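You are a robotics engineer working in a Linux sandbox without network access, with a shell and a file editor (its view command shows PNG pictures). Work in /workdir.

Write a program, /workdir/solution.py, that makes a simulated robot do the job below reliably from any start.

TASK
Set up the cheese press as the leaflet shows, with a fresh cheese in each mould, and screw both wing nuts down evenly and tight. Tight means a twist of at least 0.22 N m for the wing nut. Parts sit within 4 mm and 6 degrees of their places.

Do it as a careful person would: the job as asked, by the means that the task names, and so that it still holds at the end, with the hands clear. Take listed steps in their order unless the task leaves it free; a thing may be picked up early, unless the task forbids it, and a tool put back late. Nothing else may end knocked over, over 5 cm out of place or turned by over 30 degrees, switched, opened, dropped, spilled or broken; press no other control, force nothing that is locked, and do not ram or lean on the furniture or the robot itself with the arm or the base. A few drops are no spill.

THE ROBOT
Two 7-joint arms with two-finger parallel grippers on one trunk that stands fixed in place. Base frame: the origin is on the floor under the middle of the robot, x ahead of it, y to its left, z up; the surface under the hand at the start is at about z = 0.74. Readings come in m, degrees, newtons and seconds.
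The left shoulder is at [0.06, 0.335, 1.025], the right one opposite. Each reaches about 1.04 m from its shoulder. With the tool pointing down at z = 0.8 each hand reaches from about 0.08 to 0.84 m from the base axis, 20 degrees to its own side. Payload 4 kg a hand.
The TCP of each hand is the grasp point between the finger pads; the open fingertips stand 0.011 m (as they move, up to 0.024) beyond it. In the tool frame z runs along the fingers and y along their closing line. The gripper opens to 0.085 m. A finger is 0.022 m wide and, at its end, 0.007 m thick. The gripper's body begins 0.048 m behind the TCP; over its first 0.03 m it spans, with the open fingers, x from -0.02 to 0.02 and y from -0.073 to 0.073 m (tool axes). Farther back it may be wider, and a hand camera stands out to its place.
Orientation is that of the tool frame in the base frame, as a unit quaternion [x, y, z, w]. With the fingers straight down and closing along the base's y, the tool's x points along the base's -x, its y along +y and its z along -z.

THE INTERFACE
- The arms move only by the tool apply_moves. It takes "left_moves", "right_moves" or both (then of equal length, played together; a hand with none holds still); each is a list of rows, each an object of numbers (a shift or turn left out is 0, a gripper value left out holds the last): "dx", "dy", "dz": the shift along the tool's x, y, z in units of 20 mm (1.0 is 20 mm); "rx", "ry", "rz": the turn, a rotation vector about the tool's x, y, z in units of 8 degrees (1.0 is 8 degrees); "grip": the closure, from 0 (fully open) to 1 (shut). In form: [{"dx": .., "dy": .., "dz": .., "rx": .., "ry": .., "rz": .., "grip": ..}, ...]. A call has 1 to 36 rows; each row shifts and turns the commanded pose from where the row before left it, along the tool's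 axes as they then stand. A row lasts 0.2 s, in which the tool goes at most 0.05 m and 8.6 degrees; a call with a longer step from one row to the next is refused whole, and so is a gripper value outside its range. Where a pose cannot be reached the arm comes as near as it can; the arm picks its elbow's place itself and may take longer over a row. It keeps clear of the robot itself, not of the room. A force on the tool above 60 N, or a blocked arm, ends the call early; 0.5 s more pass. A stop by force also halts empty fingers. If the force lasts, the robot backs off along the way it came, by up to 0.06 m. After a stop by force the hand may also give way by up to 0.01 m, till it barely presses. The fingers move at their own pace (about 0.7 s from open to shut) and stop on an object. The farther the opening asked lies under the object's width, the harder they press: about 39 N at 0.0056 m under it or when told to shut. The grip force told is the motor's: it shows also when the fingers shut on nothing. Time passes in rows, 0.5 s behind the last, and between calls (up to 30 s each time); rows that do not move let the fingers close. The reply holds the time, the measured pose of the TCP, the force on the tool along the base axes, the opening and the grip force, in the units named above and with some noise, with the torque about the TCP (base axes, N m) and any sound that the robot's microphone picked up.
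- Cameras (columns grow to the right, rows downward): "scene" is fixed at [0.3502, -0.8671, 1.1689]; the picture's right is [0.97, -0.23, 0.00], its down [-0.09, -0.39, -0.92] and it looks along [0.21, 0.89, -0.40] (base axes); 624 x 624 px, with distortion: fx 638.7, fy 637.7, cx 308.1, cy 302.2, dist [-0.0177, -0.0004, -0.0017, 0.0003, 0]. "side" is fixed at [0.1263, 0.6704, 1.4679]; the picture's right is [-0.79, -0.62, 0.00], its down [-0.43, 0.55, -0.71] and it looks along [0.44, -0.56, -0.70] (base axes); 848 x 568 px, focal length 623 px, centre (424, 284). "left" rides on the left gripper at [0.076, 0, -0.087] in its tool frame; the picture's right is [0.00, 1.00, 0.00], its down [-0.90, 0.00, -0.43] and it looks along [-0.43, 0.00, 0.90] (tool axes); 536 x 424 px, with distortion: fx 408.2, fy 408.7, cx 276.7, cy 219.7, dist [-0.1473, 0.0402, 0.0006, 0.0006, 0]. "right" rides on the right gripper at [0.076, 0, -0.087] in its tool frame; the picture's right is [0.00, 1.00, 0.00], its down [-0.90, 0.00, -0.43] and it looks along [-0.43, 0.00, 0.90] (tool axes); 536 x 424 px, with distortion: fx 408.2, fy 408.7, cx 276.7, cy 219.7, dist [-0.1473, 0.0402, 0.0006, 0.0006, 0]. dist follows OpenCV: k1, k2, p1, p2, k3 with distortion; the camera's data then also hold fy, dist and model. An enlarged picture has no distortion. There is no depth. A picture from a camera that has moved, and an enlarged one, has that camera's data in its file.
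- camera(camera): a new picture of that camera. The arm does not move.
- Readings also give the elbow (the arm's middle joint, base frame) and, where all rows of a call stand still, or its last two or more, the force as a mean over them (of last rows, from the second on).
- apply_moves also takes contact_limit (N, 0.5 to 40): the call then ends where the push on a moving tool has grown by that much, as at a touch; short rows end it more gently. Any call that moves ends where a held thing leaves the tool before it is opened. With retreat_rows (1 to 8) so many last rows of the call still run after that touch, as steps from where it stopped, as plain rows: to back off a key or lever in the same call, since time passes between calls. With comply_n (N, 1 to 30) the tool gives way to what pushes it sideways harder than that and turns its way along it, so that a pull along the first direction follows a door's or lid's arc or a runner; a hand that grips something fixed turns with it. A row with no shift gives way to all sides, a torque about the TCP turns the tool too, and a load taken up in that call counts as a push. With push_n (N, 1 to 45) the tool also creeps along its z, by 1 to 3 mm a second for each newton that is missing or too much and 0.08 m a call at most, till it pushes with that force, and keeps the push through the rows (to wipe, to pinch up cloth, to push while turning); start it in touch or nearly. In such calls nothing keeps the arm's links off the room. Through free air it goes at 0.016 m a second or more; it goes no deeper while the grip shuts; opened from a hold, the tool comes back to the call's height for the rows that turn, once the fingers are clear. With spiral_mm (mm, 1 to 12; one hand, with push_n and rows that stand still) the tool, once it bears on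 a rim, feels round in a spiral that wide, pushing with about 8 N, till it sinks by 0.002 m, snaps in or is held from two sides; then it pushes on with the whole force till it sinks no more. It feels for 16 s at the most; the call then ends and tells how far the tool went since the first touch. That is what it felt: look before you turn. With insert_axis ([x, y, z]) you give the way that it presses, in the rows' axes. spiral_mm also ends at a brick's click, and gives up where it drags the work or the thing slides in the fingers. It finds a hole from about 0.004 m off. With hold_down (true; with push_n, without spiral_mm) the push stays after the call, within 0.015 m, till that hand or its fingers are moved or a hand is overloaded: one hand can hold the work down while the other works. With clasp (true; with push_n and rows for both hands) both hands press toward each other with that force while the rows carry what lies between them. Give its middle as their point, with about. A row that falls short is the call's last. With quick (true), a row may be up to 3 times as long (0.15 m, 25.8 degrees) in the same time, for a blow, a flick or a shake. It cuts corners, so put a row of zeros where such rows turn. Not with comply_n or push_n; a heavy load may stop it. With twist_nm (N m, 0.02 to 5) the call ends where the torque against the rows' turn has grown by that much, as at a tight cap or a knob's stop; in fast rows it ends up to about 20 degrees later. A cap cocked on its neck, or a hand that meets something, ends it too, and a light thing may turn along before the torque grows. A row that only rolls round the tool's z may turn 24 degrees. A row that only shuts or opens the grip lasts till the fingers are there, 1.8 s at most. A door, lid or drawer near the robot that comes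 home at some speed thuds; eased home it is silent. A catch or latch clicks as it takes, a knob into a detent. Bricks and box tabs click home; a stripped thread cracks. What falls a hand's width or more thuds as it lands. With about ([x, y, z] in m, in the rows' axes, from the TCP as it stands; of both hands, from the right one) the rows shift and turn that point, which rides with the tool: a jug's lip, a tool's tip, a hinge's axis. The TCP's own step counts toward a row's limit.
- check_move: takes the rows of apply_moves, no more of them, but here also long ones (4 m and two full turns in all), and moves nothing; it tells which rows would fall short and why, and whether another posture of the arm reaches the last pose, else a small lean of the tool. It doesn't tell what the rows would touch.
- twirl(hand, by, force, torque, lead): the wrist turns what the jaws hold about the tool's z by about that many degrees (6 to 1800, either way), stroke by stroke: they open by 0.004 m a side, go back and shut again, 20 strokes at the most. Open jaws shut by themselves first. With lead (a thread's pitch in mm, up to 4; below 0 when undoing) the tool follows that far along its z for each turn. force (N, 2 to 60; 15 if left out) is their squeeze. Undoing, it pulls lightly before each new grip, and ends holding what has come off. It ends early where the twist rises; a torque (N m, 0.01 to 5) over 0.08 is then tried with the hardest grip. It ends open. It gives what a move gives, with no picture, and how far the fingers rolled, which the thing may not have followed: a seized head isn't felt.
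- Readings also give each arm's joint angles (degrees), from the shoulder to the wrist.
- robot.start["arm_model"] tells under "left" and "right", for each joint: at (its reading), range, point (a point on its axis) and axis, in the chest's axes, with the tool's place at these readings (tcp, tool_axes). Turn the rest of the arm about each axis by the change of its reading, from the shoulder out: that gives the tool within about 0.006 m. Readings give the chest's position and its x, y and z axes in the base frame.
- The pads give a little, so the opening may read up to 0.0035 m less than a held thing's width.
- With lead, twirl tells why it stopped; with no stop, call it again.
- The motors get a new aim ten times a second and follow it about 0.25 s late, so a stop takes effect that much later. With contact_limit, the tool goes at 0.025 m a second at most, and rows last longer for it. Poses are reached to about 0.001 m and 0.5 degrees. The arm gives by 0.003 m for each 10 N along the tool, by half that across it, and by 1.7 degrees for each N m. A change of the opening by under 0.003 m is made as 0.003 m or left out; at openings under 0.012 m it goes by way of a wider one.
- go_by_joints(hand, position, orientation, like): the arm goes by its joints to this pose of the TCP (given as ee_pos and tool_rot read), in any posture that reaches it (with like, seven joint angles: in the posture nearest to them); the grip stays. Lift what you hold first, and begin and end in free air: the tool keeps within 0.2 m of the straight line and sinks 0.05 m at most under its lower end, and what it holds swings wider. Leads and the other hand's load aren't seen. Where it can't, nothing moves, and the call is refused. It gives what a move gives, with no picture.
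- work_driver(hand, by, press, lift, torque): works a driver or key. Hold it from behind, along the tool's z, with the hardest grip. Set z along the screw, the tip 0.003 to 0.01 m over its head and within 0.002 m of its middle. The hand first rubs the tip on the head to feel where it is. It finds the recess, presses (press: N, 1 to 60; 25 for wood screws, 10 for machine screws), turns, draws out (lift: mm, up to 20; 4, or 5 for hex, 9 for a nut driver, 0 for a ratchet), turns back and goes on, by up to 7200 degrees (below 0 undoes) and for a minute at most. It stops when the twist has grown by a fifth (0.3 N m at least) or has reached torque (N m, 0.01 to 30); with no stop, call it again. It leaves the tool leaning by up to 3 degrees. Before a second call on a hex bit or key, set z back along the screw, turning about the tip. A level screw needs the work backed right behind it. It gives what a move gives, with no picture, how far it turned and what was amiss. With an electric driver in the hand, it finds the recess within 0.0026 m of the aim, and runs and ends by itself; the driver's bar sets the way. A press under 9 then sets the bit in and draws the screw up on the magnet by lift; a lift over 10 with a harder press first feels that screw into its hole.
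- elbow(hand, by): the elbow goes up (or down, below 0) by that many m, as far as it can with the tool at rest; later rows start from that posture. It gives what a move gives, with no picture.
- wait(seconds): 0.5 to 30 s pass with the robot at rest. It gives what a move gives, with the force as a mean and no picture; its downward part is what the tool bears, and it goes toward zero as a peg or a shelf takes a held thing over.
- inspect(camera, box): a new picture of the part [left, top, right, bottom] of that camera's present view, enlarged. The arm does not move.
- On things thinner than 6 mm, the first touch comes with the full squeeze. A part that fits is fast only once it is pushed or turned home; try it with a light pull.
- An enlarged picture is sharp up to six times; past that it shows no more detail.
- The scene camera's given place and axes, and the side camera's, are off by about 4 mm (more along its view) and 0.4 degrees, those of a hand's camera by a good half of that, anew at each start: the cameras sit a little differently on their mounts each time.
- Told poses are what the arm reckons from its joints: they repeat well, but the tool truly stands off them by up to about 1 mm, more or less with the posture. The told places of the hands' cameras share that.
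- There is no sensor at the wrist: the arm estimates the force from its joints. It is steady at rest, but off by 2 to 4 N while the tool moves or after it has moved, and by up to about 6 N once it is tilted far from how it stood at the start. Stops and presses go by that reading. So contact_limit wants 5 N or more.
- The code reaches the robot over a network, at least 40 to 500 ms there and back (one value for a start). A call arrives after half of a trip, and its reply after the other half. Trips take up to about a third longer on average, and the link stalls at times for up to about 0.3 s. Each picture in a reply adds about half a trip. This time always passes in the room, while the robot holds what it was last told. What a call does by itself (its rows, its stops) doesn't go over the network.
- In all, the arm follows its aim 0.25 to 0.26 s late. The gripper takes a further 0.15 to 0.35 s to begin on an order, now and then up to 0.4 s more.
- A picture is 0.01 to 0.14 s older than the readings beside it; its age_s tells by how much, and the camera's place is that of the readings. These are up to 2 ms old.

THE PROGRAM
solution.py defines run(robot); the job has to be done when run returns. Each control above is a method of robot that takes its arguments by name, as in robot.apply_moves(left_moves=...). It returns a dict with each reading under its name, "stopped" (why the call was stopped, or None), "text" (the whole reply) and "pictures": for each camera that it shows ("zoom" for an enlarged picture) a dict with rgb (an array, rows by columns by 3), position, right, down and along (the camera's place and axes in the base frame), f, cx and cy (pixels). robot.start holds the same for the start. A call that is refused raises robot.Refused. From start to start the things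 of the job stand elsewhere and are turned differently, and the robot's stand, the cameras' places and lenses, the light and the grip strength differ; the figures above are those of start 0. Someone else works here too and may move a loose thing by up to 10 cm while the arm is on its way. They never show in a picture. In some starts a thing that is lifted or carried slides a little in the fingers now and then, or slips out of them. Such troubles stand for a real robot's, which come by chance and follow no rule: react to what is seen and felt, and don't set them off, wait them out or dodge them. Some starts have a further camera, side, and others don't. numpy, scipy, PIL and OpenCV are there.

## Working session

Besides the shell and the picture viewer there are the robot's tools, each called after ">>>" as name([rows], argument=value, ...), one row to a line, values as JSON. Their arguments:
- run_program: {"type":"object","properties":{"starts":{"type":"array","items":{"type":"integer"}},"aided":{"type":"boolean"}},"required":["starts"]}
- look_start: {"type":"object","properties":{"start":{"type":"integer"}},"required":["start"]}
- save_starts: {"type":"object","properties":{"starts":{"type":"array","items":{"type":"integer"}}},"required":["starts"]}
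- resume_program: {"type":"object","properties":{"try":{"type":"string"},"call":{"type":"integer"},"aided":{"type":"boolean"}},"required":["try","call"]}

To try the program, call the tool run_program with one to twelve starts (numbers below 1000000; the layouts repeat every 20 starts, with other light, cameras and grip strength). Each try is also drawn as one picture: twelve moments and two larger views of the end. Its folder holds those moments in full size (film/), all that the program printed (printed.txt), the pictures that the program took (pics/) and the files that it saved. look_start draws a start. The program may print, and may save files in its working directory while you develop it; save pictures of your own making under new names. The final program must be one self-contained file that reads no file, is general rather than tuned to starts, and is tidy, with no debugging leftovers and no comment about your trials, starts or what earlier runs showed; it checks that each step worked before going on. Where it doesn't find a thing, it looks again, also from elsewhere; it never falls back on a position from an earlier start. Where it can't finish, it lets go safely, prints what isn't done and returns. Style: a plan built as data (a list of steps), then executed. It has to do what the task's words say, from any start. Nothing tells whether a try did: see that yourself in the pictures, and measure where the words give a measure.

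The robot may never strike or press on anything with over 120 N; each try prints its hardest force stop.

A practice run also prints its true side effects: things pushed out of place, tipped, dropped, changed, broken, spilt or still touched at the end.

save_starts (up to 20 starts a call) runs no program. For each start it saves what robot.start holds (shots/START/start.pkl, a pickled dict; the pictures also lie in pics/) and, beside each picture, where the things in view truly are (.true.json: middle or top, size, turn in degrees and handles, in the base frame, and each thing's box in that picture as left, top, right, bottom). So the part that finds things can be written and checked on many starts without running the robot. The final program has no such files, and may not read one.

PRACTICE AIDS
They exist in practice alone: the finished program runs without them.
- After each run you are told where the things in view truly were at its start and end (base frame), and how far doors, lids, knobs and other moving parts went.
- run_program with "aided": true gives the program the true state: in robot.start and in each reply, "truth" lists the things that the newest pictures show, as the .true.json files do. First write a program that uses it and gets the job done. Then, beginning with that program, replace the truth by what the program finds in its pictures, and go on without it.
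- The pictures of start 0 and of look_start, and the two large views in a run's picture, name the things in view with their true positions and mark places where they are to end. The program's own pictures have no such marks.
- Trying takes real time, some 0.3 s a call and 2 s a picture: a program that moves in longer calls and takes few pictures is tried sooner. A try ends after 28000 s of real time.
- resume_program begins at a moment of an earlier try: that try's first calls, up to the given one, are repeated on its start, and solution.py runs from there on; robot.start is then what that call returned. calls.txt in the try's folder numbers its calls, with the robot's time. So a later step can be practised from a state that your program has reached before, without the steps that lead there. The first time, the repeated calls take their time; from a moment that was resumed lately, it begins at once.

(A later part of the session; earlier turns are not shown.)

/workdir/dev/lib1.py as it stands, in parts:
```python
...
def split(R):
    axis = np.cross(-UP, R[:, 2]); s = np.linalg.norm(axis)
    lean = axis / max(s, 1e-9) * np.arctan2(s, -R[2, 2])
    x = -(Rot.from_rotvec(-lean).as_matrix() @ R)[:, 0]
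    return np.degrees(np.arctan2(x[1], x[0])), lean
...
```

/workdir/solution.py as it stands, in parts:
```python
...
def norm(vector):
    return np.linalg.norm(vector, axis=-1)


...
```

```bash
cd /workdir; cmp solution.py final_050.py && echo same; ls runs/050_start135 runs/050_start135/film; python - <<'E'
import numpy as np
# true end places as told by the run: base(x,y,yaw), pan(x,y,yaw), board(x,y,yaw), bar(x,y,yaw), stack parts, rod parts (mm)
D={135:((570,20,-90),[(571,19,-90),(571,20,-90),(571,19,90)],[(570,-27),(571,-28),(571,-27),(571,66),(570,65),(571,65),(571,66),(571,-27)],[(571,134),(569,-95),(569,-95),(571,135)]),
136:((518,2,-95),[(519,3,-95),(518,3,-95),(519,3,85)],[(522,49),(522,49),(523,49),(516,-43),(514,-43),(514,-43),(515,-43),(523,48)],[(529,117),(509,-112),(528,117),(508,-112)]),
137:((469,-14,-91),[(469,-14,-91),(469,-13,-91),(470,-14,89)],[(468,-59),(470,32),(468,-58),(468,-58),(469,32),(469,-60),(470,31),(470,32)],[(472,101),(468,-129),(471,101),(467,-129)]),
138:((695,60,110),[(697,60,-70),(696,60,-70),(695,59,-70)],[(680,103),(679,103),(680,102),(680,102),(711,18),(711,18),(711,18),(711,18)],[(657,168),(734,-48),(734,-49),(657,168)]),
139:((513,60,-92),[(513,60,-92),(512,60,-92),(514,61,-92)],[(513,106),(512,15),(511,14),(515,106),(511,14),(512,107),(514,106),(511,14)],[(516,175),(509,-55),(509,-55),(517,175)]),
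140:((609,29,-89),[(609,28,-89),(610,28,-89),(609,28,91)],[(609,75),(609,75),(611,-17),(608,76),(611,-17),(611,-17),(609,76),(611,-17)],[(607,145),(612,-87),(607,144),(611,-86)]),
141:((530,68,-88),[(529,67,92),(530,67,92),(531,69,-88)],[(531,21),(527,112),(532,21),(533,21),(528,112),(531,20),(529,113),(530,113)],[(526,182),(535,-47),(535,-47),(526,183)]),
142:((473,-35,-96),[(475,-34,-96),(474,-35,84),(474,-34,-96)],[(468,-81),(481,12),(468,-81),(468,-80),(480,12),(469,-81),(479,11),(478,11)],[(486,80),(463,-150),(462,-150),(485,79)]),
143:((646,58,-104),[(645,58,-104),(645,58,-104),(646,58,76)],[(634,14),(635,14),(635,14),(657,102),(656,103),(658,103),(657,102),(635,14)],[(673,169),(619,-54),(618,-54),(673,170)]),
144:((553,148,-91),[(554,148,-91),(554,147,-91),(554,148,89)],[(555,194),(554,101),(555,194),(555,195),(553,101),(554,194),(553,101),(552,101)],[(556,263),(552,33),(552,33),(555,263)]),
145:((558,-29,-92),[(557,-30,-92),(558,-28,-92),(559,-28,88)],[(556,-74),(556,-73),(559,18),(560,18),(559,18),(558,19),(556,-73),(557,-74)],[(555,-144),(563,86),(562,86),(554,-144)]),
146:((550,105,-80),[(550,105,99),(551,105,99),(551,106,-80)],[(558,59),(557,59),(543,150),(559,60),(543,150),(543,150),(559,60),(544,150)],[(531,218),(571,-8),(530,219),(570,-8)])}
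for s,(b,mid,st,rod) in D.items():
    c=np.array(b[:2]);u=np.array([np.cos(np.radians(b[2])),np.sin(np.radians(b[2]))])
    off=lambda P,r:max(min(np.linalg.norm(np.array(p[:2])-c-k*r*u) for k in(1,-1)) for p in P)
    print(s,'middle %.1f stacks %.1f rods %.1f turn %d'%(off(mid,0),off(st,46),off(rod,115),max(abs((m[2]-b[2]+90)%180-90) for m in mid)))
from PIL import Image
import glob
ims=[]
for s in D:
    im=Image.open(f'runs/050_start{s}/film.png'); ims.append(im)
print(ims[0].size)
E
```

```text
same
runs/050_start135:
calls.txt
film
film.png
pics
printed.txt
solution.py

runs/050_start135/film:
00_0s.png
01_41s.png
02_120s.png
03_182s.png
04_258s.png
05_361s.png
06_503s.png
07_693s.png
08_959s.png
09_1125s.png
10_1328s.png
11_1496s.png
135 middle 1.4 stacks 2.2 rods 1.4 turn 0
136 middle 1.4 stacks 2.2 rods 1.2 turn 0
137 middle 1.0 stacks 2.0 rods 1.0 turn 0
138 middle 2.0 stacks 1.4 rods 1.3 turn 0
139 middle 1.4 stacks 2.8 rods 1.0 turn 0
140 middle 1.4 stacks 1.3 rods 1.4 turn 0
141 middle 1.4 stacks 2.4 rods 1.0 turn 0
142 middle 2.2 stacks 3.4 rods 2.1 turn 0
143 middle 1.0 stacks 1.2 rods 1.0 turn 0
144 middle 1.4 stacks 2.1 rods 1.0 turn 0
145 middle 1.4 stacks 2.6 rods 1.0 turn 0
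146 middle 1.4 stacks 2.0 rods 1.1 turn 1
(1280, 1000)
```

View /workdir/runs/050_start140/film.png

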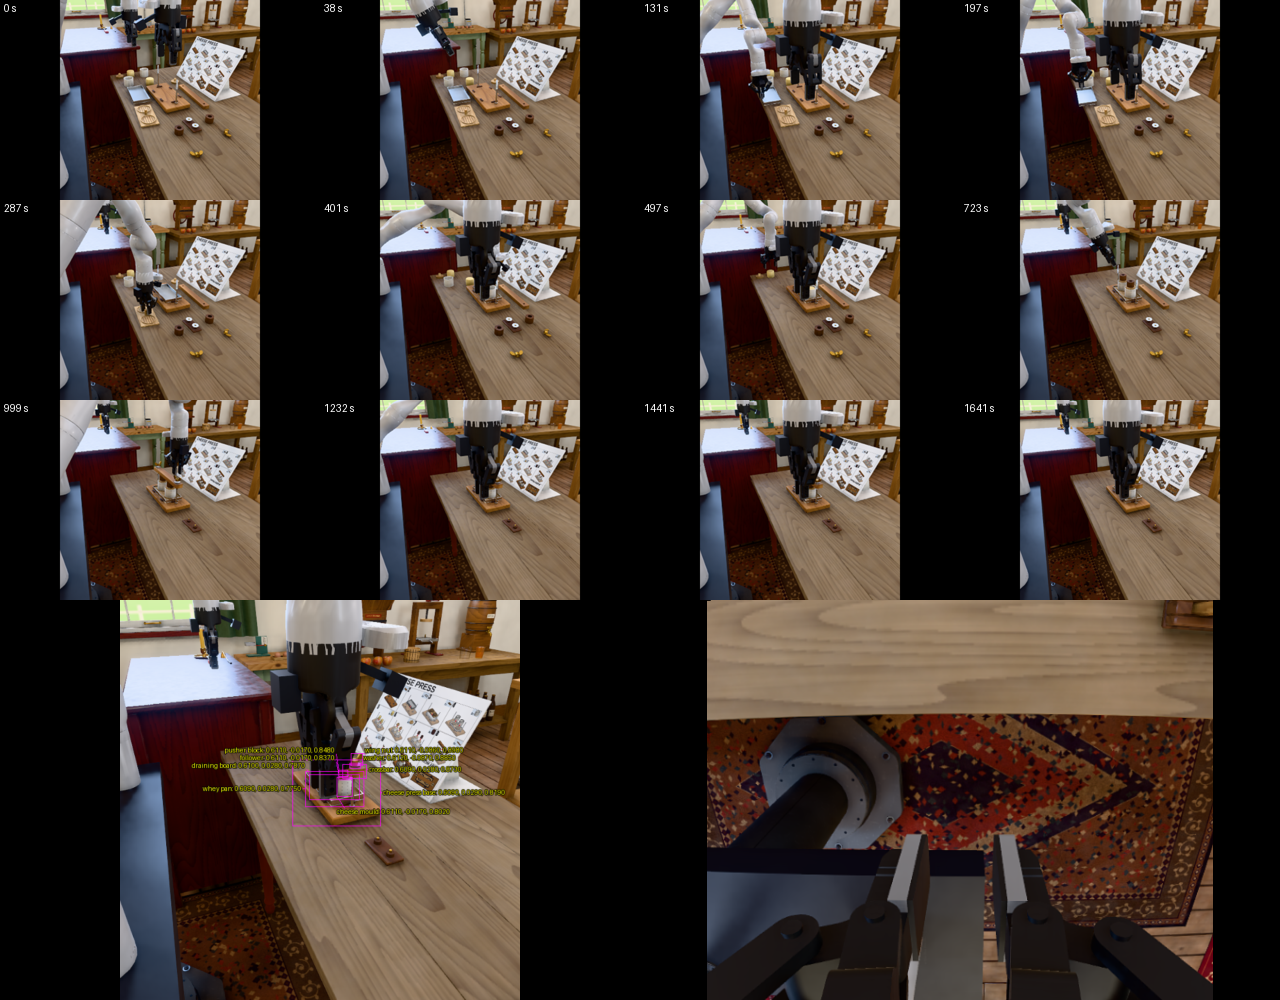

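```bash
cd /workdir; python - <<'E'
from PIL import Image, ImageDraw
import glob
W=Image.new('RGB',(4*400,3*316))
for i,s in enumerate(range(135,147)):
    f=sorted(glob.glob(f'runs/050_start{s}/pics/*.png'),key=lambda x:int(x.split('/')[-1].split('_')[0]))[-1]
    im=Image.open(f).convert('RGB').resize((400,316)); ImageDraw.Draw(im).text((5,5),str(s),fill='yellow'); W.paste(im,(i%4*400,i//4*316))
W.save('/tmp/ends050.png')
E
cmp solution.py runs/050_start135/solution.py && echo "solution.py is the file that ran"; sed -n 1,14p solution.py; grep -n '#' solution.py | cut -c1-150 | head -40
```

```text
solution.py is the file that ran
"""Sets up the cheese press: finds every part with the hand cameras, stacks the parts in the
leaflet's order and screws both wing nuts down in turns until they are tight.

Lengths are in metres and angles in degrees, except in the part models, which are in millimetres.
"""
import contextlib
import itertools
from collections import namedtuple

import cv2
import numpy as np
from scipy.spatial.transform import Rotation

MM = 0.001
27:# ------------------------------------------------------------------------------------ geometry
258:# --------------------------------------------------------------------------------------- parts
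324:# How a part's frame sits over the table in the ways that it may rest. A nut may lie on its hub with
325:# its wings level, or have rolled onto one wing tip, or have slumped onto both.
332:# A colour is brightness, red over green and green over blue, in logs and relative to the table.
396:# ------------------------------------------------------------------------------- the hand's body
449:# -------------------------------------------------------------------------------------- vision
755:# ---------------------------------------------------------------------------------------- arms
1055:# ------------------------------------------------------------------------------------ the room
1059:# The heights over the table of the faces on which a part may lie, and with those between them.
1314:# ------------------------------------------------------------------------------ grips and carries
1316:# Widths between the pads: of the part, on the way to it, as asked for when holding, and to let go.
1318:# The tool's pose in the part's frame, the point it pinches, and whether the part can be fitted from this grip.
1320:# A pose to bring a part to: how high it starts to go in, how far above it it is let go, and its turn on the way in.
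1326:# The greatest tilts at which parts may be let go and still fall onto their feet.
1540:# ---------------------------------------------------------------------- getting about and looking
1545:# Each round looks from so far ahead and outward of the last, asks for less, and allows for a deeper shade.
1549:# How far a held part may turn about its own axes: as a rule, and when it has slid.
1807:# -------------------------------------------------------------------------------------- the job
1809:# Where a part belongs: on which side, at which place in which part's frame, and by which parts it is aimed.
1837:    # ---- picking up
1881:    # ---- putting down
2040:    # ---- screwing down
2095:    # ---- when something goes wrong
2133:# ------------------------------------------------------------------------------------- the plan
```

View /tmp/ends050.png

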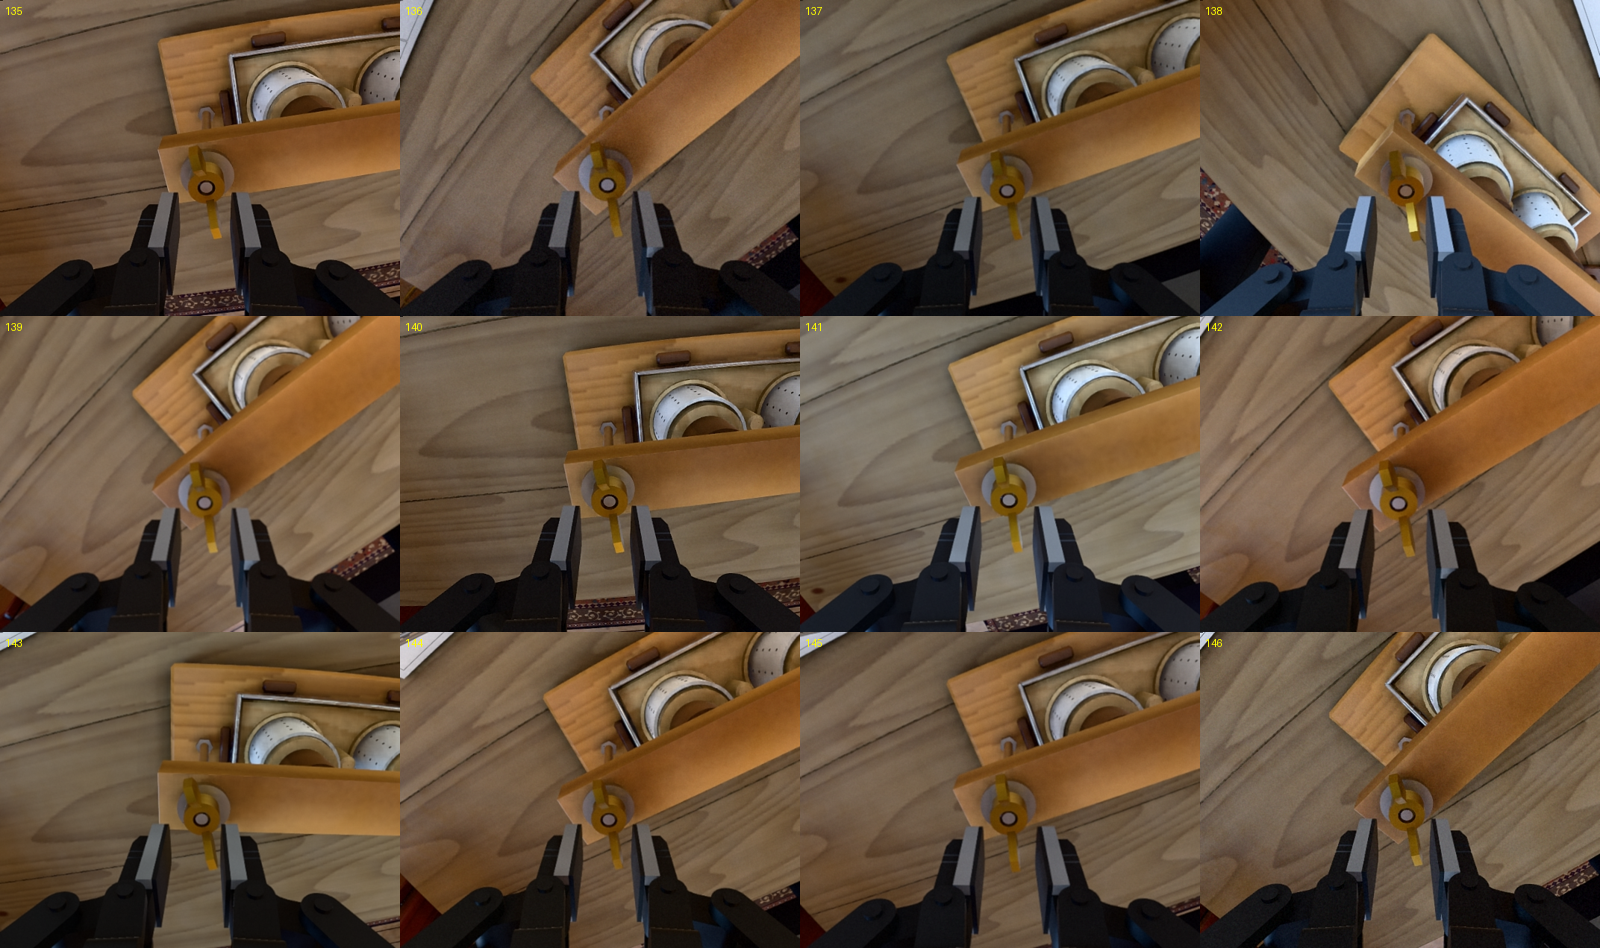

